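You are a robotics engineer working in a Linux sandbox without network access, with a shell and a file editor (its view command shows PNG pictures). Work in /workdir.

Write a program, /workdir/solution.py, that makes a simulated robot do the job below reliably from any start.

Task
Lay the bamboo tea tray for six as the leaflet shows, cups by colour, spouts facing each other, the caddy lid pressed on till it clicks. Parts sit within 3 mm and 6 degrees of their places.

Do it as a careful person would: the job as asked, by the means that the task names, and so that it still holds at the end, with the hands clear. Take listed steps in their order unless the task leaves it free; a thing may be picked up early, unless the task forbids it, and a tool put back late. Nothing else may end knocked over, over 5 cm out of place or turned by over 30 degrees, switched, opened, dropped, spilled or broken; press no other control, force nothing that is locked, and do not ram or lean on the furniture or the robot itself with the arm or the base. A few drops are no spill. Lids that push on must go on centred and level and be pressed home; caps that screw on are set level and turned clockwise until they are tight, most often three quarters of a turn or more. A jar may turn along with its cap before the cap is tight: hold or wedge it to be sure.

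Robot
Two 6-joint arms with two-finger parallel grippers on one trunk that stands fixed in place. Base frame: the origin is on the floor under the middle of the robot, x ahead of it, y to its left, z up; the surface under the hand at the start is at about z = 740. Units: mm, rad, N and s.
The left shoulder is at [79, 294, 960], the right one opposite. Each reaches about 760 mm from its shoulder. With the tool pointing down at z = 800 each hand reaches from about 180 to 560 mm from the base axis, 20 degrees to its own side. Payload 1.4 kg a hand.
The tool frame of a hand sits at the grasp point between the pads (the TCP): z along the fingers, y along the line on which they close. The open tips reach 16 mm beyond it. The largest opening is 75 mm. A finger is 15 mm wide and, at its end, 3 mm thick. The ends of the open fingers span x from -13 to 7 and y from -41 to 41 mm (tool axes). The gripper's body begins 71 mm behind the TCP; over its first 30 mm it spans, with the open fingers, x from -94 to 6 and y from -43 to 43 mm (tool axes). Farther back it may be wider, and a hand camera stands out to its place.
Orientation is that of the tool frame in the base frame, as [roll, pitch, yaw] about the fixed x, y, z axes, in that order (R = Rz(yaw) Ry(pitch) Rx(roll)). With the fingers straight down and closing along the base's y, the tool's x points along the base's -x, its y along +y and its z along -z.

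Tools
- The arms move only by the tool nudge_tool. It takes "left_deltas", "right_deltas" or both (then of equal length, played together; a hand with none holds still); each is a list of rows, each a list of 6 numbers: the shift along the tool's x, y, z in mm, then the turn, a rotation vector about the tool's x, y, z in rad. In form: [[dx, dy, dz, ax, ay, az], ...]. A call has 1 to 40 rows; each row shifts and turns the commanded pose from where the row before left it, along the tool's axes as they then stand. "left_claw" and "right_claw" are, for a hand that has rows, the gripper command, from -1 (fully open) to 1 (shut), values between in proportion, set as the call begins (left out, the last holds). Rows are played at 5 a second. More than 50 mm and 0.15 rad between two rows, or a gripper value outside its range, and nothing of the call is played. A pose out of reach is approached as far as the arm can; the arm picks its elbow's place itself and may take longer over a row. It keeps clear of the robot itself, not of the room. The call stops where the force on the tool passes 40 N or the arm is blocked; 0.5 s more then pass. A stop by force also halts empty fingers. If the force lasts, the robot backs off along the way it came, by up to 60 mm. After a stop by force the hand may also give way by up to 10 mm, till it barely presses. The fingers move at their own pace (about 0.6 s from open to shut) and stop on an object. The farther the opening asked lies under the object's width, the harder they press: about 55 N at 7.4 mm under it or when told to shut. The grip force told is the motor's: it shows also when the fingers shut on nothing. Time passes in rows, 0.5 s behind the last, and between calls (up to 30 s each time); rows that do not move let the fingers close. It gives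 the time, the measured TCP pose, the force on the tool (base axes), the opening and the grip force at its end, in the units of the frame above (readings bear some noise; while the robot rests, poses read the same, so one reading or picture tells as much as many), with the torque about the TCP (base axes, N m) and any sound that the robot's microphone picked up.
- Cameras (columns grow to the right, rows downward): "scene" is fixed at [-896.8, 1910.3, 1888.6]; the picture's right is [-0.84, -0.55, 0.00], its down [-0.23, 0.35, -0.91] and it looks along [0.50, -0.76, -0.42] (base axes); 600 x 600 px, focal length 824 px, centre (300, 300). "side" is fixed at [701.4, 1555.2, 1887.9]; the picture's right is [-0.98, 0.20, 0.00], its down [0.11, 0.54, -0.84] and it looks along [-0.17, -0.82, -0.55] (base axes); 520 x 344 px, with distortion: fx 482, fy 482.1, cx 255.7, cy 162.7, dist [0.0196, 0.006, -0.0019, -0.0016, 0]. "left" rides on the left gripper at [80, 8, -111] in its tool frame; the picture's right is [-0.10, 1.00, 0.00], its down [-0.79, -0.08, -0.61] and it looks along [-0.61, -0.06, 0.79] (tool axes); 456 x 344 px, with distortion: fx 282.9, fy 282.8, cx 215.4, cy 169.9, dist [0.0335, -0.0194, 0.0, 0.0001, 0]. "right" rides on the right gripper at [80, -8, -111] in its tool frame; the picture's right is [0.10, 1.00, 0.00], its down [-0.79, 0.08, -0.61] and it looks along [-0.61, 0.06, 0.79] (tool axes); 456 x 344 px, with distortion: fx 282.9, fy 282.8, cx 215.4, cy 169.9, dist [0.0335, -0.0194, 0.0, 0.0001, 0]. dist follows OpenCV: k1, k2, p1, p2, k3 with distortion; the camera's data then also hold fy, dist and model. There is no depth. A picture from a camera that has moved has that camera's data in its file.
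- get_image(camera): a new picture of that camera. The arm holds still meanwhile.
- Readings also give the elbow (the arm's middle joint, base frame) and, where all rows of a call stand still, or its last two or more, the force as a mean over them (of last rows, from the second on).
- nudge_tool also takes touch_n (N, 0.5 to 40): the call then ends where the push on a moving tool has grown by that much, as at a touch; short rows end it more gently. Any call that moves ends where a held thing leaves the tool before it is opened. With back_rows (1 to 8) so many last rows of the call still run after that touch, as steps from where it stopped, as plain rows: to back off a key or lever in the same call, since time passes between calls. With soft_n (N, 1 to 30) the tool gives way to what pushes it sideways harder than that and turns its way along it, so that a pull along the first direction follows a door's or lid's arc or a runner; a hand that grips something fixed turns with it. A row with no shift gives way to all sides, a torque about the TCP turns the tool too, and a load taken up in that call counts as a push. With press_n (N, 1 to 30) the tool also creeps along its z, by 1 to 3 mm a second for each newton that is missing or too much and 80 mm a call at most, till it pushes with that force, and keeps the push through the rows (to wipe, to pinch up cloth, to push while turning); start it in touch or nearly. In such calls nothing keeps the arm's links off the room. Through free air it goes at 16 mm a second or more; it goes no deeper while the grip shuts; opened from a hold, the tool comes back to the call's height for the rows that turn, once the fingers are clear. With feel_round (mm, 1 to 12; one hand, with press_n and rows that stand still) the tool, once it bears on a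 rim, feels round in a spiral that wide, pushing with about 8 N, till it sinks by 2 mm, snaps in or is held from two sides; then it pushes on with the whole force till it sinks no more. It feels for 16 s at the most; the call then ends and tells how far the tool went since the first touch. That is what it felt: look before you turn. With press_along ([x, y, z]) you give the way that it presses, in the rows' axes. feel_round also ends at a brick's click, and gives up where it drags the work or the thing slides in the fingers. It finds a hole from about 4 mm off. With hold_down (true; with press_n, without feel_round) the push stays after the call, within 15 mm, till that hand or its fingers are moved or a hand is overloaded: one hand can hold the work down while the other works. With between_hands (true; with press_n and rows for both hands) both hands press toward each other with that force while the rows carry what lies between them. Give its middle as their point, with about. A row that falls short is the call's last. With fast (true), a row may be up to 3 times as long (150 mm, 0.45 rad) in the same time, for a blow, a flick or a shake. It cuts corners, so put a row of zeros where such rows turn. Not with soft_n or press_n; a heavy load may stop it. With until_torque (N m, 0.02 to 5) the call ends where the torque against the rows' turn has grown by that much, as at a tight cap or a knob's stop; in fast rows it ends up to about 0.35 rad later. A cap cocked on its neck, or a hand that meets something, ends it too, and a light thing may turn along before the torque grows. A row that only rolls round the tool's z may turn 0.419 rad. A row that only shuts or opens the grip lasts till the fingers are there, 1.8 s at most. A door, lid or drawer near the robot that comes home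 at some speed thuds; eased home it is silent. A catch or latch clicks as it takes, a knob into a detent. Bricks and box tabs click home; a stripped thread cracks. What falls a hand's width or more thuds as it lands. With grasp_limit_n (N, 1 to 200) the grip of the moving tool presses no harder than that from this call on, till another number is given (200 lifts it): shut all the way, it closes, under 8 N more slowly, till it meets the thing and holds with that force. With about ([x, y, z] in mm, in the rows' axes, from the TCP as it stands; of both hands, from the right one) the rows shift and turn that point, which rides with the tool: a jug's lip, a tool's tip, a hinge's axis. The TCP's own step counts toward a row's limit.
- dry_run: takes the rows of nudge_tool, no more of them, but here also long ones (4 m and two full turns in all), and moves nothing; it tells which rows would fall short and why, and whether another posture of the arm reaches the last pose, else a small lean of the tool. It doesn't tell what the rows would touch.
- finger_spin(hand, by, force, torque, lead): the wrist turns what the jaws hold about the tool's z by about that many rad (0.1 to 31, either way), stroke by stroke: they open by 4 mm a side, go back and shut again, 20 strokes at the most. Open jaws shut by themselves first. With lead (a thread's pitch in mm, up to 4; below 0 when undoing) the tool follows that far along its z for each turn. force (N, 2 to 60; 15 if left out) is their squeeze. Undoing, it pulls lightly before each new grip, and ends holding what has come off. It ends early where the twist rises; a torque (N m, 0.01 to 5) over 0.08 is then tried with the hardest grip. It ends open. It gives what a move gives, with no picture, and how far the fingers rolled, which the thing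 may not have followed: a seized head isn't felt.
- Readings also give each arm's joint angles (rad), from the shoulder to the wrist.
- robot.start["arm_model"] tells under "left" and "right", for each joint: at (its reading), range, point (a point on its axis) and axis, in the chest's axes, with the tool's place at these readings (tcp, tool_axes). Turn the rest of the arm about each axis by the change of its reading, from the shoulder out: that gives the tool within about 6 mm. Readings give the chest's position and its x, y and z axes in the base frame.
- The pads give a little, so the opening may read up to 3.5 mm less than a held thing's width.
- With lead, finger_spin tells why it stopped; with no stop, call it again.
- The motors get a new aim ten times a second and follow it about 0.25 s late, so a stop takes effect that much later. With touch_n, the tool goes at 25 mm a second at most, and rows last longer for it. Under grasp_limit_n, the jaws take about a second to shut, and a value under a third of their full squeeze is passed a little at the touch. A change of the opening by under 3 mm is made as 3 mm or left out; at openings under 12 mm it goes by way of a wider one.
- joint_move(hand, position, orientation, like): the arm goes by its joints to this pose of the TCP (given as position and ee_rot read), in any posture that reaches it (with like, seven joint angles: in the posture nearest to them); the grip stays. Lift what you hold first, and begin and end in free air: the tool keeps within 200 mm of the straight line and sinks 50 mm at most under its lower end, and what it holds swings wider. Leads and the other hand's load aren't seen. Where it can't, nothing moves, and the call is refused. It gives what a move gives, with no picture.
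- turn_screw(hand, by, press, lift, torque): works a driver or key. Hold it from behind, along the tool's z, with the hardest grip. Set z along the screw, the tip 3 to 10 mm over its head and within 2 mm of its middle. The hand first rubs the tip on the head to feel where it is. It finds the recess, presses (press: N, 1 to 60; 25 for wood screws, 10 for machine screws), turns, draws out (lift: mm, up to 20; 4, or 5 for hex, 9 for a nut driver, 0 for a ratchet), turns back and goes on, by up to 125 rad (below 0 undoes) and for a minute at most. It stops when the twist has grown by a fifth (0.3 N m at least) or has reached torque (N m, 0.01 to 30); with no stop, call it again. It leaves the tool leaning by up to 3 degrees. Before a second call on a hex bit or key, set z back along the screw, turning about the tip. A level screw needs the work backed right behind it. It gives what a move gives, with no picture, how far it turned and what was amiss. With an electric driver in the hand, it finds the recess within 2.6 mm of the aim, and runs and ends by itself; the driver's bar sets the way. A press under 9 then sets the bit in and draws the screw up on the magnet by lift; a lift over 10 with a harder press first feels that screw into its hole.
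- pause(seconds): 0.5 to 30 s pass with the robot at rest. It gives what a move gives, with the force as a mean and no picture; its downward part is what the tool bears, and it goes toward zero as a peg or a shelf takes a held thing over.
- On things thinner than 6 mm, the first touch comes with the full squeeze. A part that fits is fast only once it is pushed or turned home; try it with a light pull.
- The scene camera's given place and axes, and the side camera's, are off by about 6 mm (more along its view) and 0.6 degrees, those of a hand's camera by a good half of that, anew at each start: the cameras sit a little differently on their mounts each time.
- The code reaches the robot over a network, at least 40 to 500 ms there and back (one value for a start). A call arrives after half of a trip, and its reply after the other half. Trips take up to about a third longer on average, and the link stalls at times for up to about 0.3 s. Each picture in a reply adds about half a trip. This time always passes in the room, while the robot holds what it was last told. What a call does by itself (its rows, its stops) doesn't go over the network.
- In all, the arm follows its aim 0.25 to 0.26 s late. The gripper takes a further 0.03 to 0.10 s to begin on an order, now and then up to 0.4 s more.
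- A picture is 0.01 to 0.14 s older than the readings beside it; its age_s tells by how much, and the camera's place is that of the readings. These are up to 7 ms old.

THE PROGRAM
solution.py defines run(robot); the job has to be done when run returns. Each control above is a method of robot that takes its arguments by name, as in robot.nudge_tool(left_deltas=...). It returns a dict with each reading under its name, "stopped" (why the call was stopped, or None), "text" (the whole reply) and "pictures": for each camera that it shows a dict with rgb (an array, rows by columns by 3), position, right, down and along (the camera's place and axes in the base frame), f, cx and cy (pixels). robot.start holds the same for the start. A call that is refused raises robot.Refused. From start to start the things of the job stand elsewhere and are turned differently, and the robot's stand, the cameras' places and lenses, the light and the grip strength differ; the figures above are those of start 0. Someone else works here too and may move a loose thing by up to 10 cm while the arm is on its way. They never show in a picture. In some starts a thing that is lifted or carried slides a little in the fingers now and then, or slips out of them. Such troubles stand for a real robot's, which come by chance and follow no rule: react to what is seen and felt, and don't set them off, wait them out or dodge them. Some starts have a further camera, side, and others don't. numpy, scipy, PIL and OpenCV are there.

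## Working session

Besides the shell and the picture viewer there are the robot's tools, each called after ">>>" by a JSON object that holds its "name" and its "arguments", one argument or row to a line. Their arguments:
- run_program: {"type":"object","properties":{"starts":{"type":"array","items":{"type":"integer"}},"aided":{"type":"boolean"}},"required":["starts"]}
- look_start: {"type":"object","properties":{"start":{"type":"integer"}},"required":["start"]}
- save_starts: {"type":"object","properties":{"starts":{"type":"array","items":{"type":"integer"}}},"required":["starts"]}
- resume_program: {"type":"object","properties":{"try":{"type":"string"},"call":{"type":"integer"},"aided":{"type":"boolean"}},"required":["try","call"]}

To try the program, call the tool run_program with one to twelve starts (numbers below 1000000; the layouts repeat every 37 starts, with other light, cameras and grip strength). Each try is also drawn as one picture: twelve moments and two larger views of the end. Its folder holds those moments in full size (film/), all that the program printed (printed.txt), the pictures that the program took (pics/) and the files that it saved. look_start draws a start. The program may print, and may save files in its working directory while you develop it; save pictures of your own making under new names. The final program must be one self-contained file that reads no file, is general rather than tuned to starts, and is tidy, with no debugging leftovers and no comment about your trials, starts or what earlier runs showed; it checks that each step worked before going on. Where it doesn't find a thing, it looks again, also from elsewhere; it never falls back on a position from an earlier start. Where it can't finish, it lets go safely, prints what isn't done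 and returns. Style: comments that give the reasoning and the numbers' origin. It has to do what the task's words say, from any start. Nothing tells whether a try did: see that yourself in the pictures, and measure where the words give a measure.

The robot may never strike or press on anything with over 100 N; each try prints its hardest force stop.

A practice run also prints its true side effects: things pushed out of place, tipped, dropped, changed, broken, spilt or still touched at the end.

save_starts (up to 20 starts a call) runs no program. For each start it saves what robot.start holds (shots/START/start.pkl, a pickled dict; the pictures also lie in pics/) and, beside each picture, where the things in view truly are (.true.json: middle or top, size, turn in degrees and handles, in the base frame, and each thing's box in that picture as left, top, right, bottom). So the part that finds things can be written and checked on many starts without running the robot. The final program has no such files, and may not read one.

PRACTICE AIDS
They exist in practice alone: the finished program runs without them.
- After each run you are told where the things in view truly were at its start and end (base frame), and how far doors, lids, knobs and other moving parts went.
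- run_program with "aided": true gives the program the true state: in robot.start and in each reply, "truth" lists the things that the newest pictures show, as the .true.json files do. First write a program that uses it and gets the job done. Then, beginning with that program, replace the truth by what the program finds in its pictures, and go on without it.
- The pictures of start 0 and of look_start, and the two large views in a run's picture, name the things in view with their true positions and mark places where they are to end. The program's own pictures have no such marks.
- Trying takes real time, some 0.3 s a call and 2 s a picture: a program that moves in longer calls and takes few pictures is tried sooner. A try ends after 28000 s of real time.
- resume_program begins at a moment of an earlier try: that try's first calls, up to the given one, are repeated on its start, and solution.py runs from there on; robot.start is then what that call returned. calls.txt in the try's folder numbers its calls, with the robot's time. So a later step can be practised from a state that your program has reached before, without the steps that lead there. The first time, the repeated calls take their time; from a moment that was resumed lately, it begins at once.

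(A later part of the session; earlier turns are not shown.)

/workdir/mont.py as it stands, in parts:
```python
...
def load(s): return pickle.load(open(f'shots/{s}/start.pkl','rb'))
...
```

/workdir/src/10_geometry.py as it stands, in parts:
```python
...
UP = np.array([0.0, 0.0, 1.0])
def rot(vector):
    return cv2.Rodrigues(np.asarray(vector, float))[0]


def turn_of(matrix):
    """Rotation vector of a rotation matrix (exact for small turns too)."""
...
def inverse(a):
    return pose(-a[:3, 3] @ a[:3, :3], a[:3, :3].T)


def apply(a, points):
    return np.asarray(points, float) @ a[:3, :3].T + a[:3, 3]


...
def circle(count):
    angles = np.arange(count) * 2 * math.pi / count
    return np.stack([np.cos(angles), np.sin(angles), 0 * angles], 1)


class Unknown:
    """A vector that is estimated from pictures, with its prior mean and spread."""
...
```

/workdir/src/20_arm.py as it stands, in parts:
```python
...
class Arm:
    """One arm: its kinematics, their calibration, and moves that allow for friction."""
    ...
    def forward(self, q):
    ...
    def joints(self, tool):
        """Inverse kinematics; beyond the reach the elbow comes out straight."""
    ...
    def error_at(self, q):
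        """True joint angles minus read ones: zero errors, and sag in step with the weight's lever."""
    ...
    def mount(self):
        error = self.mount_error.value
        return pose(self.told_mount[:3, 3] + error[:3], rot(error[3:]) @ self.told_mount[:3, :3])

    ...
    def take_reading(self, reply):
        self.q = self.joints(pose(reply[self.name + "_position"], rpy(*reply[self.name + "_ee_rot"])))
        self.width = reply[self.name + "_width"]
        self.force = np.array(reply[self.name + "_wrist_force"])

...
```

View /workdir/v/a.png

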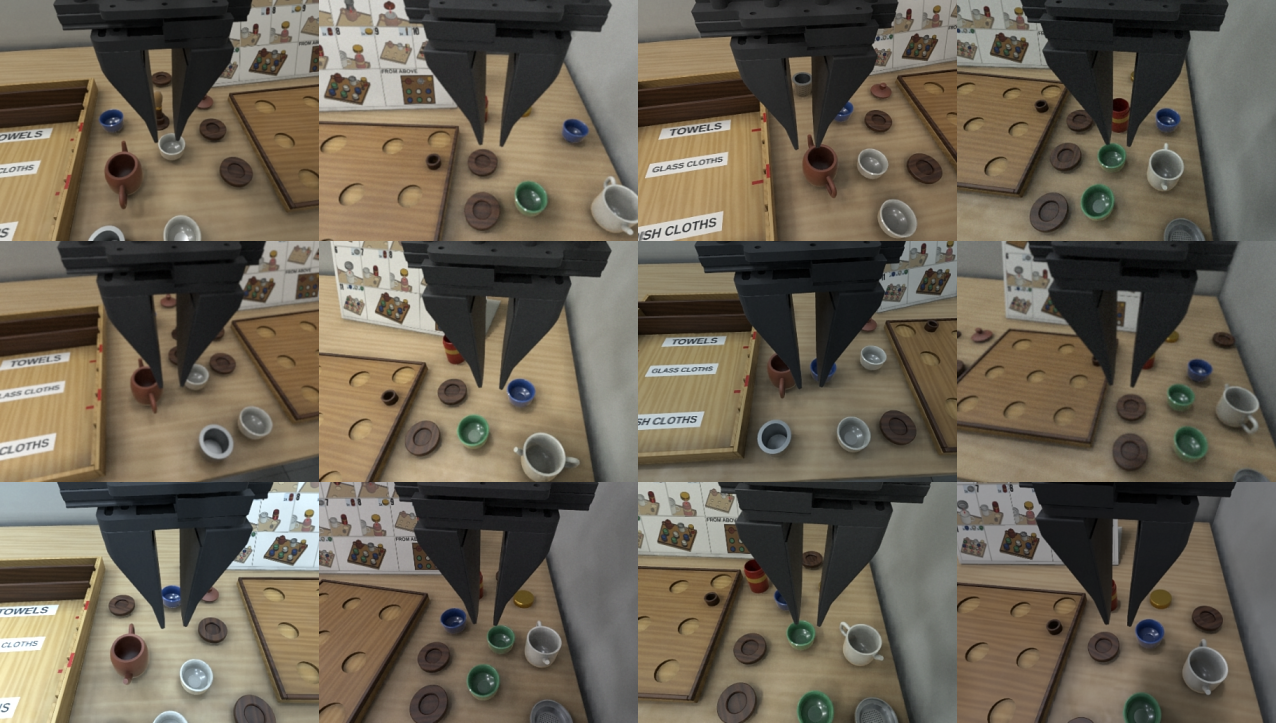

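```bash
cd /workdir && cat > src/30_shapes.py <<'EOF'
# ---------------------------------------------------------------------------
# Shapes. Each tells which of its edges an eye can see (points and directions,
# in its own frame) and which points it hides from that eye.
# ---------------------------------------------------------------------------

def strokes(corners, spacing):
    """Points and directions along a polyline."""
    points, directions = [], []
    for a, b in zip(corners, corners[1:]):
        length = np.linalg.norm(b - a)
        count = max(1, round(length / spacing))
        points.append(a + (np.arange(count)[:, None] + 0.5) / count * (b - a))
        directions.append(np.tile((b - a) / length, (count, 1)))
    return np.vstack(points), np.vstack(directions)


class Turned:
    """A body of revolution, with tubes for a spout or a handle.

    The profile lists (radius, height) from the middle of the bottom, up the
    outside and down the inside. `marks` are its corners that show as lines
    even against the body itself. A tube lists (x, height, radius)."""

    signed = False

    def __init__(self, profile, marks=(), tubes=()):
        self.profile, self.marks = np.array(profile, float), list(marks)
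        self.tubes = [np.array(tube, float) for tube in tubes]
        step = np.diff(self.profile, axis=0)
        self.normals = step[:, ::-1] * [1, -1] / np.linalg.norm(step, axis=1)[:, None]
        self.radius, self.height = self.profile.max(0)
        self.extent = max([self.radius] + [(abs(t[:, 0]) + t[:, 2]).max() for t in self.tubes])
        self.middle = UP * self.height / 2
        self.ball = math.hypot(self.extent, self.height / 2)
        beads = [strokes(tube, 4.0)[0] for tube in self.tubes]
        self.beads = np.vstack(beads) if beads else np.zeros((0, 3))

    def crossings(self, points, eye):
        """Where the lines from points (0) to the eye (1) cross the body; nan where they don't."""
        way = eye - points
        r0, z0 = self.profile[:-1].T
        dr, dz = np.diff(self.profile, axis=0).T
        dz = np.where(np.abs(dz) < 0.02, 0.02, dz)  # a flat face is taken as a very blunt cone
        there = r0 + (points[:, 2:] - z0) * dr / dz
        growth = way[:, 2:] * dr / dz
        a = (way[:, :2] ** 2).sum(1)[:, None] - growth ** 2
        b = (way[:, :2] * points[:, :2]).sum(1)[:, None] - there * growth
        c = (points[:, :2] ** 2).sum(1)[:, None] - there ** 2
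        with np.errstate(invalid="ignore", divide="ignore"):
            root = np.sqrt(b * b - a * c)
            roots = np.stack([(root - b) / a, (-root - b) / a])
            share = (points[:, 2:] + roots * way[:, 2:] - z0) / dz
            return np.hstack(np.where((share >= 0) & (share <= 1), roots, np.nan))

    def hides(self, points, eye):
        hidden = (np.abs(self.crossings(points, eye) - 0.5) < 0.5).any(1)
        if self.tubes:
            way = eye - points
            way /= np.linalg.norm(way, axis=1)[:, None]
            to_bead = self.beads[:, [0, 0, 1]] * [1, 0, 1] - points[:, None]
            along = np.maximum((to_bead * way[:, None]).sum(2), 0)
            hidden |= ((to_bead ** 2).sum(2) - along ** 2 < (0.9 * self.beads[:, 2]) ** 2).any(1)
        return hidden

    def edges(self, eye, spacing):
        (r, z), (nr, nz) = self.profile.T, self.normals.T
        out, bearing = max(math.hypot(eye[0], eye[1]), 1e-6), math.atan2(eye[1], eye[0])
        lift = nz * (eye[2] - z[:-1]) - nr * r[:-1]  # a face is seen where nr * out * cos + lift > 0
        points, directions, outward, marked = [], [], [], []
        for i in range(1, len(r) - 1):
            ring = circle(max(10, int(2 * math.pi * r[i] / spacing)))
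            seen = np.outer(ring[:, :2] @ eye[:2], nr[i - 1:i + 1]) + lift[i - 1:i + 1] > 0
            ring = ring[seen.any(1) if i in self.marks else seen[:, 0] != seen[:, 1]]
            normal = self.normals[i - 1] + self.normals[i]
            normal /= np.linalg.norm(normal)
            points.append(ring * r[i] + UP * z[i])
            directions.append(ring[:, [1, 0, 2]] * [-1, 1, 0])
            outward.append(ring * normal[0] + UP * normal[1])
            marked += [i in self.marks] * len(ring)
        for i in np.flatnonzero(np.abs(lift) < np.abs(nr) * out):
            half = math.acos(-lift[i] / (nr[i] * out))
            for angle in (bearing - half, bearing + half):
                spoke = np.array([math.cos(angle), math.sin(angle), 0])
                line, along = strokes(self.profile[i:i + 2] @ [spoke, UP], spacing)
                points.append(line)
                directions.append(along)
                outward.append(np.tile(spoke * nr[i] + UP * nz[i], (len(line), 1)))
                marked += [False] * len(line)
        for tube in self.tubes:
            line, along = strokes(tube, spacing)
            middle, along = line[:, [0, 0, 1]] * [1, 0, 1], along[:, [0, 0, 1]] * [1, 0, 1]
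            across = np.cross(along, eye - middle)
            across /= np.linalg.norm(across, axis=1)[:, None]
            for side in (across, -across):
                points.append(middle + side * line[:, 2:])
                directions.append(along)
                outward.append(side)
                marked += [False] * len(line)
        points, directions = np.vstack(points), np.vstack(directions)
        clear = points + 0.15 * np.vstack(outward)
        keep = ~self.hides(clear, eye) & (np.array(marked) | np.isnan(self.crossings(clear, eye)).all(1))
        return points[keep], directions[keep]


class Tray:
    """The tray; x runs to the leaflet's right and y to its far side.

    Its edges are signed: the brighter side lies to the left of their direction."""

    signed = True
    HALF = np.array([150.0, 138.0])
    RIM_WIDTH, RIM, DECK, FLOOR, SKIRT = 6.0, 25.0, 22.8, 17.7, 21.4
    # (x, y, radius) of the recesses: pot, pitcher, caddy, then the stands' middle and near row.
    RECESSES = np.array([(-84, 81.3, 22), (30, 81.3, 19), (115, 101.5, 22),
                         (-92, -15, 18), (0, -15, 18), (92, -15, 18),
                         (-92, -97, 18), (0, -97, 18), (92, -97, 18)], float)
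    middle, ball = UP * 12, 205.0

    def hides(self, points, eye):
        share = (self.RIM - points[:, 2:]) / (eye[2] - points[:, 2:])
        through = (points + share * (eye - points))[:, :2]
        return (points[:, 2] < self.FLOOR - 4) & (np.abs(through) < self.HALF).all(1)

    def edges(self, eye, spacing):
        pieces = []
        for normal in circle(4).round():
            along = np.cross(normal, UP)
            half, length = np.abs(normal[:2]) @ self.HALF, np.abs(along[:2]) @ self.HALF - 12
            # Of the dark rim's two walls the one turned to the eye shows its lower end.
            outer = normal * half + UP * (self.SKIRT if eye @ normal > half else self.RIM)
            inner = normal * (half - self.RIM_WIDTH) + UP * (
                self.DECK if eye @ normal < half - self.RIM_WIDTH else self.RIM)
            pieces.append(strokes([outer - length * along, outer + length * along], 2 * spacing))
            pieces.append(strokes([inner + length * along, inner - length * along], 2 * spacing))
        for x, y, radius in self.RECESSES:
            ring = circle(max(12, int(2 * math.pi * radius / spacing)))
            view = eye - [x, y, self.DECK]
            facing = ring @ view / np.linalg.norm(view)
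            # The far wall is a dark crescent; the floor is brighter than the deck.
            for part, height, way in ((ring[facing < -0.3], self.DECK, 1), (ring[facing < -0.3], self.FLOOR, -1),
                                      (ring[facing > 0.05], self.DECK, -1)):
                pieces.append((part * radius + [x, y, height], way * np.cross(part, UP)))
        return np.vstack([p for p, _ in pieces]), np.vstack([d for _, d in pieces])


class Fingers:
    """The black fingers as the hand's camera sees them, measured in its pictures.

    Rows are (x, y, z) in the tool frame, y counted from a finger's inner face."""

    signed = True
    BACK = np.array([(5.91, 2.87, 14), (5.81, 4.16, 7), (6.02, 5.3, 0), (5.07, 6.88, -6),
                     (7.78, 8.66, -20), (6.05, 17.08, -35), (6.71, 20.06, -44), (6, 24, -59)])
    FRONT = np.array([(-10.44, 0, 10), (-17.73, 0, 2), (-23.41, 0, -7), (-35.64, 1.19, -18),
                      (-45.68, 1.73, -30), (-60.46, 3.51, -42), (-94, 0, -58)])
    TIP = np.array([(5, 0, 16.6), (5, 2.4, 16.6)])

    def __init__(self, width):
        self.width = width

    def placed(self, points, side):
        return (points + [0, self.width / 2, 0]) * [1, side, 1]

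    def edges(self, eye, spacing):
        pieces = []
        for side in (1, -1):
            pieces.append(strokes(self.placed(self.BACK[:-1], side)[::side], 4.0))
            pieces.append(strokes(self.placed(self.TIP, side)[::side], 1.0))
            if self.width > 30:
                pieces.append(strokes(self.placed(self.FRONT[:-1], side)[::-side], 4.0))
        return np.vstack([p for p, _ in pieces]), np.vstack([d for _, d in pieces])

    def slabs(self):
        """Convex slices that together fill both fingers."""
        levels = [np.vstack([self.TIP, (-4, 0, 15)])]
        for x, y, z in self.BACK[1:]:
            front = np.interp(-z, -self.FRONT[:, 2], self.FRONT[:, 0])
            levels.append(np.array([(x, y, z), (x, 0, z), (front, 0, z)]))
        return [self.placed(np.vstack(pair), side) for pair in zip(levels, levels[1:]) for side in (1, -1)]


EOF
cat > src/40_seeing.py <<'EOF'
# ---------------------------------------------------------------------------
# Seeing: poses and the arms' errors are fitted to the edges in the pictures.
# ---------------------------------------------------------------------------

def small(error):
    return pose(error[:3], rot(error[3:]))


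class Thing:
    """Something with a shape and a pose; while in a hand, `rest` is its pose in the tool frame."""

    def __init__(self, name, shape, rest=None, spread=(20, 20, 0.3, 0.003, 0.003, 0.2), hand=None):
        self.name, self.shape, self.hand = name, shape, hand
        self.put(rest, spread)

    def put(self, rest, spread):
        self.rest, self.error = rest, Unknown(spread)

    def pose(self, tool=None):
        own = self.rest @ small(self.error.value)
        if self.hand is None:
            return own
        return (self.hand.tool() if tool is None else tool) @ own


class Picture:
    """A hand camera's picture, with the joint readings at which it was taken."""

    BODY_ROW = 255  # from this row on the gripper's body is in the way

    def __init__(self, arm, data):
        self.arm, self.rgb = arm, data["rgb"]
        self.smooth = cv2.GaussianBlur(self.rgb.astype(np.float32), (0, 0), 0.7)
        self.focal, self.centre = np.array([data["f"], data["fy"]]), np.array([data["cx"], data["cy"]])
        self.distortion = data["dist"][:2]
        u, _, vt = np.linalg.svd(np.array([data["right"], data["down"], data["along"]]).T)
        self.q = arm.joints(pose(data["position"], u @ vt) @ inverse(arm.told_mount))
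        self.slack = Unknown([0.004] * 6)  # what the arm's calibration leaves unexplained
        self.fingers = Thing("fingers", Fingers(arm.width), np.eye(4), hand=arm)
        self.mask_fingers()

    def tool(self):
        return self.arm.forward(self.q + self.arm.error_at(self.q) + self.slack.value)

    def camera(self):
        return self.tool() @ self.arm.mount()

    def project(self, points):
        """Pixels of points given in the camera's frame."""
        flat = points[..., :2] / np.maximum(points[..., 2:], 1.0)
        square = np.minimum((flat * flat).sum(-1, keepdims=True), 1.5)
        return flat * (1 + square * (self.distortion[0] + square * self.distortion[1])) * self.focal + self.centre

    def mask_fingers(self):
        """Mark the pixels that show the room rather than the hand or the picture's border."""
        self.free = np.zeros(self.rgb.shape[:2], np.uint8)
        self.free[3:self.BODY_ROW, 3:-3] = 1
        for slab in self.fingers.shape.slabs():
            pixels = self.project(apply(inverse(self.arm.mount()), slab))
            cv2.fillConvexPoly(self.free, cv2.convexHull(pixels.round().astype(np.int32)), 0)
        self.free = cv2.erode(self.free, np.ones((5, 5), np.uint8))

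    def shows(self, pixels):
        rows, columns = self.free.shape
        at = np.clip(np.rint(pixels), 0, [columns - 1, rows - 1]).astype(int)
        return self.free[at[..., 1], at[..., 0]] > 0

    def colours(self, pixels, image=None):
        pixels = pixels.astype(np.float32)
        return cv2.remap(self.smooth if image is None else image, pixels[..., 0], pixels[..., 1],
                         cv2.INTER_CUBIC, borderMode=cv2.BORDER_REPLICATE)

    def unhidden(self, points, others, tool):
        """Which of these points (camera frame) have none of the other things in front of them."""
        view = inverse(tool @ self.arm.mount())
        clear = np.ones(len(points), bool)
        lengths = np.linalg.norm(points, axis=1)
        for other in others:
            there = view @ other.pose(tool)
            middle = apply(there, other.shape.middle)
            along = np.minimum(points @ middle / lengths, lengths)
            near = clear & (middle @ middle - along * (2 * points @ middle / lengths - along) < other.shape.ball ** 2)
            if near.any():
                back = inverse(there)
                clear[near] = ~other.shape.hides(apply(back, points[near]), back[:3, 3])
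        return clear

    def outline(self, thing, scene=()):
        """The thing's visible edge points in its own frame, their pixels and the edges' normals there."""
        tool = self.tool()
        there = inverse(tool @ self.arm.mount()) @ thing.pose(tool)
        eye = inverse(there)[:3, 3]
        if thing is not self.fingers:
            x, y, z = apply(there, thing.shape.middle)
            if z < -thing.shape.ball or max(abs(x) - 0.87 * z, -y - 0.61 * z, y - 0.33 * z) > 1.4 * thing.shape.ball:
                return np.zeros((0, 3)), np.zeros((0, 2)), np.zeros((0, 2))
        points, directions = thing.shape.edges(eye, max(2.0, np.linalg.norm(eye) / 80))
        seen = apply(there, points)
        pixels = self.project(seen)
        along = self.project(seen + 0.5 * directions @ there[:3, :3].T) - pixels
        normals = along[:, ::-1] * [1, -1] / (np.linalg.norm(along, axis=1)[:, None] + 1e-9)
        keep = seen[:, 2] > 30
        if thing is not self.fingers:
            keep &= self.shows(pixels)
            keep[keep] = self.unhidden(seen[keep], [other for other in scene if other is not thing], tool)
        return points[keep], pixels[keep], normals[keep]

    def edges_near(self, pixels, normals, reach, signed):
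        """Offset along each normal to the best edge within `reach` pixels, and its contrast."""
        pitch = 0.5 if reach < 8 else 1.0
        steps = np.arange(-reach - 2, reach + 2.01, pitch)
        spots = pixels[:, None] + steps[:, None] * normals[:, None]
        beside = 1.2 * normals[:, None, ::-1] * [1, -1]
        colours = (self.colours(spots - beside) + self.colours(spots) + self.colours(spots + beside)) / 3
        slope = (colours[:, 2:] - colours[:, :-2]) / (2 * pitch)
        light = slope.mean(2)
        # Changes of hue count more than those of brightness, which shadows cause too.
        strength = light if signed else np.sqrt(light ** 2 + 3 * ((slope - light[..., None]) ** 2).mean(2))
        level = colours[:, 1:-1].mean(2) + 25
        steps, rows = steps[1:-1], np.arange(len(pixels))
        inner = strength[:, 1:-1]
        peaks = (inner >= strength[:, 2:]) & (inner > strength[:, :-2]) & (inner > 0)
        merit = np.sqrt(np.abs(inner) / level[:, 1:-1]) * np.exp(-0.7 * (steps[1:-1] / reach) ** 2) * peaks
        best = merit.argmax(1) + 1
        before, top, after = strength[rows, best - 1], strength[rows, best], strength[rows, best + 1]
        offsets = steps[best] + pitch * np.clip(0.5 * (before - after) / (before - 2 * top + after - 1e-9), -1, 1)
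        return offsets, np.where(peaks.any(1), top / level[rows, best], 0.0)

    def match(self, thing, scene, reach):
        """Edge points of a thing with their offsets from the picture's edges and their weights."""
        points, pixels, normals = self.outline(thing, scene)
        if not len(points):
            return points, normals, np.zeros(0), np.zeros(0)
        offsets, contrast = self.edges_near(pixels, normals, reach, thing.shape.signed)
        weights = contrast ** 2 / (contrast ** 2 + 0.03 ** 2)  # the table's grain stays under 0.03
        if thing is not self.fingers:
            weights *= self.shows(pixels + offsets[:, None] * normals)
        return points, normals, offsets, weights

    def camera_motions(self, unknowns):
        """How the camera moves, in its own frame, for each component of these unknowns."""
        back, motions = inverse(self.camera()), {}
        for unknown in (self.arm.mount_error, self.arm.joint_error, self.slack):
            if unknown in unknowns:
                columns = []
                for i, value in enumerate(unknown.value):
                    unknown.value[i] = value + 1e-5
                    step = back @ self.camera()
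                    unknown.value[i] = value
                    columns.append(np.concatenate([step[:3, 3], turn_of(step[:3, :3])]) / 1e-5)
                motions[unknown] = np.array(columns).T
        return motions


def fit(pictures, things, unknowns, reaches, scene=(), fingers=False):
    """Adjust the unknowns until the things' edges lie on those in the pictures.

    One robust Gauss-Newton step is made for each search reach (pixels).
    Returns each unknown's standard deviations."""
    ends = np.cumsum([len(unknown.value) for unknown in unknowns])
    slots = {unknown: slice(end - len(unknown.value), end) for unknown, end in zip(unknowns, ends)}
    for reach in reaches:
        scale = max(0.5, reach / 4)
        stiffness = np.concatenate([unknown.spread for unknown in unknowns]) ** -2.0
        normal = np.diag(stiffness)
        pull = stiffness * np.concatenate([unknown.mean - unknown.value for unknown in unknowns])
        for picture in pictures:
            tool, motions = picture.tool(), None
            view = inverse(tool @ picture.arm.mount())
            for thing in list(things) + [picture.fingers] * fingers:
                points, normals, offsets, weights = picture.match(thing, scene, reach)
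                if len(points) < 4:
                    continue
                motions = picture.camera_motions(slots) if motions is None else motions
                there = view @ thing.pose(tool)
                seen = apply(there, points)
                slope = normals * picture.focal / seen[:, 2:]
                slope = np.column_stack([slope, -(slope * seen[:, :2]).sum(1) / seen[:, 2]])
                by_camera = -np.hstack([slope, np.cross(seen, slope)])
                blocks = {unknown: by_camera @ motion for unknown, motion in motions.items()
                          if thing.hand is None or unknown is picture.arm.mount_error}
                if thing.error in slots:
                    slope = slope @ there[:3, :3]
                    turned = np.cross(points, slope)
                    blocks[thing.error] = np.hstack([slope @ rot(thing.error.value[3:]).T, turned])
                weights = weights / (1 + (offsets / scale) ** 2) ** 2 / (1.5 * scale) ** 2
                for one, a in blocks.items():
                    pull[slots[one]] += a.T @ (weights * offsets)
                    for other, b in blocks.items():
                        normal[slots[one], slots[other]] += (a.T * weights) @ b
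        step = np.linalg.solve(normal, pull)
        for unknown in unknowns:
            unknown.value += step[slots[unknown]]
    deviations = np.sqrt(np.diag(np.linalg.inv(normal)))
    return {unknown: deviations[slots[unknown]] for unknown in unknowns}


def support(pictures, thing, scene=()):
    """How many of the thing's edge points have an edge on them, and how many are in view."""
    found = total = 0
    for picture in pictures:
        _, _, offsets, weights = picture.match(thing, scene, 2.5)
        found += (weights * np.exp(-0.5 * (offsets / 0.9) ** 2)).sum()
        total += len(offsets)
    return found, total


EOF
cat > lib.py <<'EOF'
# development: load src/*.py into one namespace, plus drawing helpers
import glob,pickle,json,time,os,sys
for _f in sorted(glob.glob('/workdir/src/*.py')): exec(compile(open(_f).read(),_f,'exec'))
np.set_printoptions(precision=2,suppress=True,linewidth=190)
class FakeRobot:
    def __init__(s): s.start=pickle.load(open('/workdir/shots/0/start.pkl','rb'))
def mkarms():
    r=FakeRobot();return {h:Arm(r,h) for h in('left','right')}
def load_survey(path):
    L=pickle.load(open(path,'rb'));arms=mkarms();P=[]
    for l in L:
        a=arms[l['h']];a.width=l['w'];p=Picture(a,l['pic']);p.log=l;P.append(p)
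    return arms,P
def truth(s):
    seen={}
    for f in glob.glob(f'/workdir/shots/{s%37}/pics/*.true.json'):
        for t in json.load(open(f))['things']: seen[(t['name'],tuple(t['centre']))]=t
    return list(seen.values())
def draw(p,things,scene=(),k=1,around=None,w=110,gamma=.75,size=None,mask=False):
    rgb=p.rgb
    if mask: rgb=np.where(p.free[...,None]>0,rgb,rgb//2+np.array([0,0,60],'u1'))
    if around is not None:
        tool=p.tool();c=apply(inverse(p.camera())@around.pose(tool),around.shape.middle);x,y=p.project(c)
        w=w or 2.15*around.shape.ball*283/c[2]
        k=(size/w) if size else k
        M=np.array([[-k,0,k*(x+w/2)],[0,-k,k*(y+w/2)]]);sh=(size or int(w*k),)*2
    else:
        H,W=rgb.shape[:2];M=np.array([[-k,0,k*(W-1)],[0,-k,k*(H-1)]],float);sh=(int(W*k),int(H*k))
    im=cv2.warpAffine((255*(rgb/255.)**gamma).astype('u1'),M,sh,flags=cv2.INTER_CUBIC)
    for t in things:
        _,px,_=p.outline(t,scene)
        for u in px@M[:,:2].T+M[:,2]:
            if np.all(abs(u)<3000): cv2.circle(im,tuple(np.round(u*8).astype(int).tolist()),7,(0,255,255),-1,cv2.LINE_AA,3)
    return im
def sheet(ims,n,name='/workdir/v/a.png'):
    ims=list(ims)
    while len(ims)%n: ims.append(ims[0]*0)
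    cv2.imwrite(name,np.vstack([np.hstack(ims[i:i+n]) for i in range(0,len(ims),n)])[:,:,::-1])
SV=[1,2,5,6,11,12,13,16,17,20,21,23]
EOF
cat > u1.py <<'EOF'
from lib import *
ims=[]
for s in SV:
    arms,P=load_survey(f'runs/008_start{s}/log.pkl');t0=time.time()
    for h,a in arms.items():
        ps=[p for p in P if p.arm is a]
        d=fit(ps,[],[a.mount_error],(14,10,7,5,3,2,2),fingers=True)
        f,n=np.sum([support([p],p.fingers) for p in ps],0)
        print(s,h,a.mount_error.value*[1,1,1,57,57,57],d[a.mount_error]*[1,1,1,57,57,57],round(f/n,2),round(time.time()-t0,2), np.abs([p.q-p.log['q'] for p in ps[1:]]).max(0)*1000)
        for p in ps:p.mask_fingers()
    if s in(1,12): ims+=[draw(P[i],[P[i].fingers],mask=True) for i in(1,5,10,14)]
sheet(ims,4)
EOF
python3 u1.py
```

```text
1 left [-0.39 -1.88  3.29  0.01  0.02  0.13] [0.16 0.22 0.22 0.08 0.1  0.07] 0.84 0.12 [1.88 3.73 6.22 2.82 1.13 2.37]
1 right [-1.97 -3.4   5.36  0.21 -0.1   0.27] [0.16 0.2  0.21 0.07 0.1  0.07] 0.87 0.24 [ 2.78  6.4  13.14  5.09  1.7   3.31]
2 left [ 4.84 -0.89 -2.31 -0.1   0.21  0.14] [0.18 0.24 0.24 0.08 0.1  0.07] 0.83 0.12 [1.33 1.63 3.55 4.28 1.9  2.35]
2 right [-7.67  0.47  2.78  0.04  0.09  0.15] [0.14 0.21 0.19 0.07 0.08 0.07] 0.85 0.25 [ 2.81  6.88 13.29  5.51  1.91  3.44]
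5 left [-0.86 -2.14  3.44 -0.12 -0.06 -0.04] [0.15 0.21 0.2  0.07 0.09 0.07] 0.87 0.11 [1.66 1.37 2.8  3.9  1.54 2.16]
5 right [ 1.21  3.26 -2.31 -0.13  0.05  0.14] [0.16 0.24 0.23 0.08 0.1  0.08] 0.82 0.24 [2.18 4.43 7.55 3.78 1.95 1.51]
6 left [-0.24  0.17 -2.31 -0.1  -0.17  0.17] [0.18 0.22 0.22 0.07 0.1  0.07] 0.81 0.12 [1.8  2.79 5.03 2.44 2.54 2.67]
6 right [ 4.1  -1.42 -0.38  0.4  -0.05 -0.12] [0.19 0.24 0.25 0.08 0.11 0.08] 0.8 0.23 [3.45 3.67 5.09 5.51 2.29 4.56]
11 left [ 0.47  1.95  0.24  0.07 -0.02 -0.12] [0.17 0.23 0.22 0.08 0.1  0.07] 0.86 0.1 [2.19 1.95 3.3  1.63 1.69 2.27]
11 right [-2.08 -3.5   1.75 -0.07  0.1  -0.  ] [0.25 0.36 0.42 0.12 0.13 0.12] 0.47 0.21 [3.06 2.12 3.96 2.04 1.25 4.57]
12 left [-0.39  2.23 -0.39  0.04  0.11  0.12] [0.17 0.25 0.23 0.08 0.1  0.08] 0.8 0.17 [1.15 3.92 6.38 3.99 1.94 1.46]
12 right [-0.2   0.62  0.41 -0.36  0.32  0.11] [0.16 0.23 0.22 0.07 0.1  0.07] 0.84 0.37 [2.7  4.06 6.11 2.78 1.55 3.63]
13 left [-0.13  0.71 -1.49 -0.06  0.55  0.02] [0.18 0.26 0.25 0.08 0.1  0.08] 0.82 0.18 [2.42 2.56 5.68 3.38 2.23 2.66]
13 right [-0.38  2.86 -3.79 -0.07  0.29 -0.09] [0.17 0.23 0.22 0.07 0.09 0.07] 0.84 0.37 [ 4.    5.91 10.02  5.5   2.54  3.2 ]
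16 left [-0.41  2.04  0.08 -0.26 -0.16 -0.11] [0.16 0.22 0.21 0.07 0.09 0.07] 0.85 0.18 [2.08 1.92 5.57 4.12 1.02 2.15]
16 right [-0.29 -0.45  4.84 -0.04  0.19  0.08] [0.24 0.43 0.46 0.14 0.15 0.14] 0.38 0.37 [4.15 6.6  7.82 3.6  1.47 4.17]
17 left [-2.04  0.81  2.97  0.07  0.04  0.17] [0.15 0.21 0.2  0.07 0.09 0.07] 0.85 0.2 [2.08 3.5  5.36 2.89 2.95 1.16]
17 right [ 0.09 -2.11 -0.66  0.06  0.06 -0.23] [0.17 0.24 0.22 0.08 0.1  0.08] 0.84 0.4 [4.03 2.52 5.76 2.75 1.38 4.38]
20 left [-1.59  3.33  2.62 -0.13  0.09 -0.09] [0.16 0.21 0.21 0.07 0.09 0.07] 0.85 0.17 [1.51 2.56 3.67 1.09 1.07 1.41]
20 right [ 4.16 -1.5   2.99  0.33  0.08 -0.24] [0.19 0.23 0.25 0.08 0.11 0.07] 0.83 0.35 [ 1.95  5.72 11.07  5.91  1.28  2.92]
21 left [-4.51  2.56  6.63  0.02  0.14 -0.26] [0.31 0.37 0.43 0.13 0.15 0.12] 0.72 0.17 [ 1.25  6.28 13.6   5.99  1.43  2.26]
21 right [ 2.62 -1.66 -2.18 -0.03  0.16 -0.16] [0.17 0.23 0.23 0.07 0.1  0.07] 0.83 0.36 [2.57 4.54 9.2  4.84 1.77 2.05]
23 left [-0.44  0.15  2.13  0.24  0.03  0.1 ] [0.17 0.23 0.22 0.08 0.1  0.07] 0.84 0.22 [1.24 3.23 6.04 3.42 2.09 1.22]
23 right [ 0.86  2.13  2.4   0.24 -0.21 -0.09] [0.16 0.21 0.21 0.07 0.1  0.07] 0.84 0.34 [ 3.17  6.78 11.65  6.24  1.24  3.48]
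```

```bash
cd /workdir && cat > u1.py <<'EOF'
from lib import *
ims=[];D={'left':[],'right':[]}
for s in SV:
    arms,P=load_survey(f'runs/008_start{s}/log.pkl');t0=time.time()
    for h,a in arms.items():
        ps=[p for p in P if p.arm is a]
        for p in ps[1:]:
            d=inverse(a.forward(p.log['q']))@a.forward(p.q);D[h].append(np.r_[d[:3,3],turn_of(d[:3,:3])*1000])
        if (s,h) in((11,'right'),(16,'right'),(21,'left')):
            d=fit(ps,[],[a.mount_error],(14,10,7,5,3,2,2),fingers=True)
            for p in ps:p.mask_fingers()
            ims+=[draw(ps[i],[ps[i].fingers],mask=i==5) for i in(1,2,5)]
for h in D: print(h,np.mean(D[h],0),np.std(D[h],0))
sheet(ims,3)
EOF
python3 u1.py
```

```text
left [-0.11  0.02 -0.05 -0.08  0.1   0.03] [0.37 0.37 0.25 1.09 1.08 0.92]
right [ 0.09 -0.01 -0.05 -0.33  0.01 -0.14] [0.73 0.74 0.24 1.14 1.21 1.01]
```

View /workdir/v/a.png

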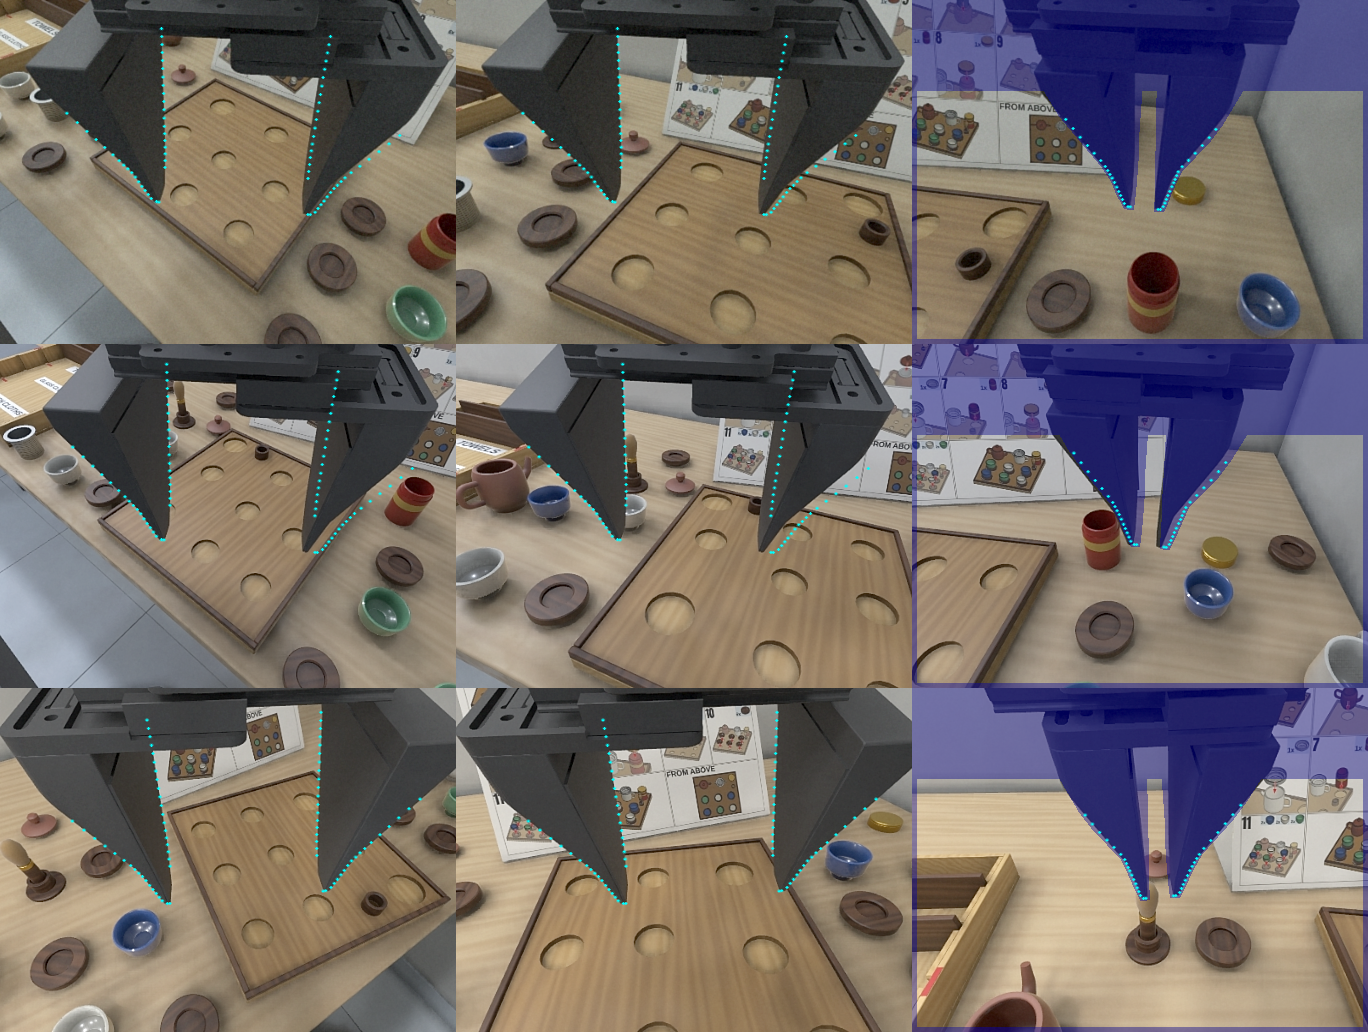

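```bash
cd /workdir && cat > u1.py <<'EOF'
from lib import *
for s in SV[:7]:
    arms,P=load_survey(f'runs/008_start{s}/log.pkl');t0=time.time()
    for h,a in arms.items():
        ps=[p for p in P if p.arm is a];D=[]
        for p in ps[1:]:
            d=inverse(a.forward(p.log['q']))@a.forward(p.q);D.append(np.r_[d[:3,3],turn_of(d[:3,:3])*1000])
        print(s,h,np.mean(D,0),np.std(D,0),ps[0].focal,ps[0].centre,ps[0].log['pic']['dist'].tolist(),ps[0].rgb.shape)
        if s==2: print(np.array(D))
print(repr(ps[3].log['pic']['right'].tolist()),ps[3].log['pic']['position'].tolist())
EOF
python3 u1.py
```

```text
1 left [ 0.24  0.02 -0.16 -0.13  0.87 -0.1 ] [0.09 0.34 0.13 0.51 0.78 0.5 ] [282.9 282.8] [215.4 169.9] [0.0335, -0.0194, 0.0, 0.0001, 0.0] (344, 456, 3)
1 right [ 0.85  0.19  0.03 -0.23  0.09 -0.05] [0.53 0.68 0.24 1.14 0.72 0.7 ] [282.9 282.8] [215.4 169.9] [0.0335, -0.0194, 0.0, 0.0001, 0.0] (344, 456, 3)
2 left [ 0.17 -0.13 -0.19 -0.66  0.6  -0.62] [0.26 0.38 0.31 0.93 0.44 0.65] [282.9 282.8] [215.4 169.9] [0.0335, -0.0194, 0.0, 0.0001, 0.0] (344, 456, 3)
[[ 0.51 -0.41  0.08  0.13  0.83 -1.08]
 [-0.14 -0.4  -0.2  -0.56  0.43 -0.98]
 [-0.28 -0.64 -0.73  0.84  0.71 -0.23]
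 [ 0.34  0.35 -0.55 -2.18  0.39 -1.3 ]
 [ 0.31 -0.28  0.07 -1.6   1.46  0.3 ]
 [ 0.14  0.03  0.1  -0.61  0.5  -1.31]
 [ 0.32  0.46 -0.09 -0.64 -0.09  0.23]]
2 right [ 0.9  -0.25 -0.03 -0.99  0.55 -1.07] [0.53 0.7  0.19 0.92 0.99 0.85] [282.9 282.8] [215.4 169.9] [0.0335, -0.0194, 0.0, 0.0001, 0.0] (344, 456, 3)
[[ 0.78  0.41 -0.15 -0.9  -1.07 -1.53]
 [ 1.52  0.   -0.33 -2.5  -0.16 -0.83]
 [ 0.76  0.99  0.2  -1.72 -0.35 -2.73]
 [ 0.85 -0.96  0.06  0.33  1.2  -0.08]
 [ 1.38 -0.49 -0.21 -1.48  1.41 -0.22]
 [ 1.23 -0.68  0.2  -0.73  1.8  -0.62]
 [-0.21 -1.03 -0.01  0.05  1.05 -1.49]]
5 left [-0.35  0.11 -0.08  0.87 -0.49 -0.07] [0.15 0.24 0.2  0.8  1.13 0.47] [282.9 282.8] [215.4 169.9] [0.0335, -0.0194, 0.0, 0.0001, 0.0] (344, 456, 3)
5 right [-0.49  0.31 -0.1   0.75 -0.43 -0.8 ] [0.43 0.45 0.19 0.8  0.91 0.34] [282.9 282.8] [215.4 169.9] [0.0335, -0.0194, 0.0, 0.0001, 0.0] (344, 456, 3)
6 left [-0.59  0.07 -0.15 -1.1  -1.25 -0.52] [0.36 0.43 0.2  0.91 0.85 0.72] [282.9 282.8] [215.4 169.9] [0.0335, -0.0194, 0.0, 0.0001, 0.0] (344, 456, 3)
6 right [-0.48 -0.38 -0.03 -0.93 -1.32 -0.85] [0.52 0.71 0.27 0.94 1.34 1.36] [282.9 282.8] [215.4 169.9] [0.0335, -0.0194, 0.0, 0.0001, 0.0] (344, 456, 3)
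11 left [-0.01  0.29 -0.11 -0.63 -0.17  0.96] [0.28 0.28 0.13 0.97 0.58 0.65] [282.9 282.8] [215.4 169.9] [0.0335, -0.0194, 0.0, 0.0001, 0.0] (344, 456, 3)
11 right [ 0.09  0.79 -0.09 -0.84 -0.89  1.01] [0.63 0.41 0.15 0.51 0.94 0.47] [282.9 282.8] [215.4 169.9] [0.0335, -0.0194, 0.0, 0.0001, 0.0] (344, 456, 3)
12 left [-0.25 -0.14 -0.03  0.37  1.23 -0.19] [0.35 0.08 0.16 1.21 0.89 0.81] [282.9 282.8] [215.4 169.9] [0.0335, -0.0194, 0.0, 0.0001, 0.0] (344, 456, 3)
12 right [-0.18 -0.52  0.24  0.21  1.07 -0.22] [0.51 0.53 0.12 0.8  0.5  0.77] [282.9 282.8] [215.4 169.9] [0.0335, -0.0194, 0.0, 0.0001, 0.0] (344, 456, 3)
13 left [-0.13 -0.2  -0.2  -0.54 -0.8   0.31] [0.3  0.19 0.11 0.56 1.09 0.52] [282.9 282.8] [215.4 169.9] [0.0335, -0.0194, 0.0, 0.0001, 0.0] (344, 456, 3)
13 right [ 0.32 -0.67 -0.13 -0.81 -0.77  0.31] [0.5  0.47 0.1  0.76 0.69 0.52] [282.9 282.8] [215.4 169.9] [0.0335, -0.0194, 0.0, 0.0001, 0.0] (344, 456, 3)
[-0.9852, 0.1712, -0.0087] [421.6, -219.5, 1020.5]
```

```bash
cd /workdir && ls runs runs/007* | head -30; cat e3.py | head -40; cat base.py | head -70
```

```text
runs:
002_start1
004_start0
005_start0
006_start0
007_start0
007_start3
008_start1
008_start11
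008_start12
008_start13
008_start16
008_start17
008_start2
008_start20
008_start21
008_start23
008_start5
008_start6

runs/007_start0:
calls.txt
film
film.png
fr.pkl
pics
printed.txt
solution.py

runs/007_start3:
def run(robot):
    D=Dev(robot);rng=np.random.default_rng(0);out=[]
    D.move('right',[300,-330,980],DOWN)
    h='left';cmd=list(D.pose(h))
    def go(p,R,step=45,tail=0,tag=''):
        p0,R0=cmd;v=Rot.from_matrix(R0.T@R).as_rotvec()
        n=int(max(np.linalg.norm(p-p0)/step,np.linalg.norm(v)/0.14))+1
        rows=[];Rc=R0
        for i in range(n):
            rows.append([*(Rc.T@((p-p0)/n)),*(v/n)]);Rc=Rc@rv(v/n)
        r=D.rows(h,rows+[[0]*6]*tail);cmd[:]=p.copy(),R.copy()
        out.append(dict(tag=tag,cmd=(p.copy(),R.copy()),read=D.pose(h),q=r[h+'_joint angles'],f=r[h+'_wrist_force'],t=r[h+'_wrist_torque'],time=r['time_s']))
    for c,R in (([480,60,880],tool(-.5,.4)),([330,250,880],tool(0.3,0.1)),([590,20,880],tool(-.5,.7))):
        c=np.array(c,float);go(c,R,tag='big');go(c,R,tag='wait');go(c,R,tail=5,tag='wait')
        for ax in range(3):
            for sg,n in((1,5),(-1,10),(1,5)):
                for i in range(n): go(cmd[0]+np.eye(3)[ax]*sg*3,R,tag='ax%d'%ax)
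        for i in range(10): go(c+rng.uniform(-1,1,3)*[15,30,25],R@rv(rng.normal(0,.04,3)),tag='rnd')
    pickle.dump(out,open('fr.pkl','wb'))
import numpy as np, cv2, pickle
from scipy.spatial.transform import Rotation as Rot
np.set_printoptions(precision=2,suppress=True,linewidth=160)
def R_of(rpy): return Rot.from_euler('xyz',rpy).as_matrix()
def rv(v): return Rot.from_rotvec(v).as_matrix()
DOWN=np.diag([-1.,1,-1])
BASE={'left':np.array([60.,300,960]),'right':np.array([60.,-300,960])}
def tool(yaw,tilt): return rv([0,0,yaw])@rv([0,-tilt,0])@DOWN
def ik(h,p,R):
    W=p+R@np.array([-44,0,-166.3])-BASE[h]
    az=np.arctan2(W[1],W[0]);er=np.array([np.cos(az),np.sin(az),0]);et=np.array([-er[1],er[0],0])
    z=R[:,2];side=np.arcsin(np.clip(z@et,-1,1));pitch=np.arctan2(z@er,-z[2])
    d=er*np.sin(pitch)-np.array([0,0,np.cos(pitch)]);a6=er*np.cos(pitch)+np.array([0,0,np.sin(pitch)])
    P=W-74*d;r=P@er-20;hh=P[2];D=np.hypot(r,hh)
    c=(D*D-264**2-252.2**2)/(2*264*252.2)
    if abs(c)>1:return None
    e=np.arccos(c);up=np.arctan2(hh,r)+np.arctan2(252.2*np.sin(e),264+252.2*np.cos(e))
    q2=np.pi/2-up;q4=e+0.24;q5=np.pi-pitch-q2-q4
    roll=np.arctan2(np.cross(a6,-R[:,0])@z,-R[:,0]@a6)
    return np.array([az,q2,q4,q5,side,roll])
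def ok(q): return q is not None and abs(q[3])<1.5 and abs(q[5])<2.0 and q[2]<3 and q[2]>0.45
class Dev:
    def __init__(s,robot):
        s.r=robot;s.st=dict(robot.start);s.log=[]
    def pose(s,h): return np.array(s.st[h+'_position']),R_of(s.st[h+'_ee_rot'])
    def rows(s,h,rows,**kw):
        r=s.r.nudge_tool(**{h+'_deltas':[list(map(float,x)) for x in rows]},**kw);s.st.update(r);return r
    def move(s,h,p,R,step=45,**kw):
        p=np.array(p,float);p0,R0=s.pose(h)
        v=Rot.from_matrix(R0.T@R).as_rotvec()
        n=int(max(np.linalg.norm(p-p0)/step,np.linalg.norm(v)/0.14))+1
        rows=[];Rc=R0
        for i in range(n):
            rows.append([*(Rc.T@((p-p0)/n)),*(v/n)]);Rc=Rc@rv(v/n)
        r=s.rows(h,rows,**kw)
        p1,R1=s.pose(h)
        if np.linalg.norm(p1-p)>15 or r['stopped']: print('target',p,'->',p1,r['stopped'],r['text'][:200] if 0 else '')
        return r
    def snap(s,cam,tag=None):
        r=s.r.get_image(camera=cam);s.st.update(r)
        s.log.append(dict(r,cam=cam,tag=tag));return r['pictures'][cam]
    def save(s): pickle.dump(s.log,open('log.pkl','wb'))
```

```bash
cd /workdir && cat > u1.py <<'EOF'
from lib import *
O=pickle.load(open('runs/007_start3/fr.pkl','rb'));a=mkarms()['left']
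D=[]
for o in O:
    j=np.array(o['q']);best=None
    T=pose(*o['read']);q=a.joints(T)
    if not D: print(j,q)
    D.append((np.delete(j,2),q))
J=np.array([d[0] for d in D]);Q=np.array([d[1] for d in D])
sg=np.sign([np.corrcoef(J[:,i],Q[:,i])[0,1] for i in range(6)]);print(sg,(J*sg-Q).mean(0)*1000,(J*sg-Q).std(0)*1000)
E=np.array([np.r_[(d:=inverse(a.forward(j*sg))@a.forward(q))[:3,3],turn_of(d[:3,:3])*1000] for j,q in zip(J,Q)])
print(E.mean(0),E.std(0),np.diff(E[3:63],axis=0).std(0)/2**.5)
for o,e in list(zip(O,E))[:12]: print(o['tag'],o['read'][0],o['q'],e)
EOF
python3 u1.py
```

```text
[0.52 0.65 0.   1.35 0.74 1.57 0.03] [-0.52  0.65  1.35  0.74  0.   -0.03]
[-1.  1.  1.  1.  1. -1.] [   0.     -0.25    0.53   -0.29 1570.85   -0.  ] [0.74 0.94 1.54 1.36 0.94 0.82]
[  21.01 -155.44 -172.57 1522.13  223.7     0.01] [ 29.15  15.09   8.66  69.25 309.57   1.19] [0.47 0.27 0.27 0.65 3.26 1.12]
big [477.   61.8 885.1] [0.518, 0.648, 0.0, 1.351, 0.742, 1.574, 0.026] [   4.26 -164.86 -167.31 1569.39   39.87    0.26]
wait [477.   61.3 884.9] [0.518, 0.648, 0.0, 1.351, 0.742, 1.576, 0.026] [   4.11 -165.14 -168.08 1571.39   39.92    0.26]
wait [477.1  61.1 884.9] [0.52, 0.648, 0.0, 1.351, 0.742, 1.576, 0.026] [   3.94 -165.23 -167.24 1570.57   41.35   -1.18]
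ax0 [478.6  61.3 883.6] [0.518, 0.654, 0.0, 1.346, 0.74, 1.576, 0.023] [   3.73 -165.4  -167.28 1570.83   36.83   -1.35]
ax0 [483.3  59.4 883.5] [0.517, 0.668, 0.0, 1.323, 0.74, 1.576, 0.021] [   4.05 -165.81 -167.1  1571.9    34.62    0.87]
ax0 [487.4  58.4 884.6] [0.515, 0.681, 0.0, 1.302, 0.744, 1.574, 0.017] [   2.89 -165.09 -166.58 1569.54   27.76   -0.13]
ax0 [489.7  57.8 884. ] [0.513, 0.691, 0.0, 1.288, 0.749, 1.574, 0.014] [   2.04 -165.24 -166.96 1569.24   21.75   -0.39]
ax0 [493.1  57.2 883.4] [0.511, 0.705, 0.0, 1.265, 0.757, 1.574, 0.01] [   1.76 -165.83 -166.81 1570.92   17.31    0.91]
ax0 [493.2  57.1 883.7] [0.511, 0.703, 0.0, 1.265, 0.757, 1.574, 0.01] [   2.04 -166.41 -166.85 1570.49   18.02    0.2 ]
ax0 [488.4  58.5 879. ] [0.513, 0.703, 0.0, 1.283, 0.757, 1.576, 0.012] [   1.91 -165.69 -167.32 1571.49   18.9     0.93]
ax0 [483.5  60.6 872.4] [0.515, 0.703, 0.0, 1.306, 0.752, 1.576, 0.012] [   1.83 -165.71 -166.92 1571.88   18.97    0.86]
ax0 [481.8  60.9 872.8] [0.517, 0.696, 0.0, 1.316, 0.749, 1.576, 0.012] [   1.91 -165.74 -166.53 1571.12   20.42   -0.59]
```

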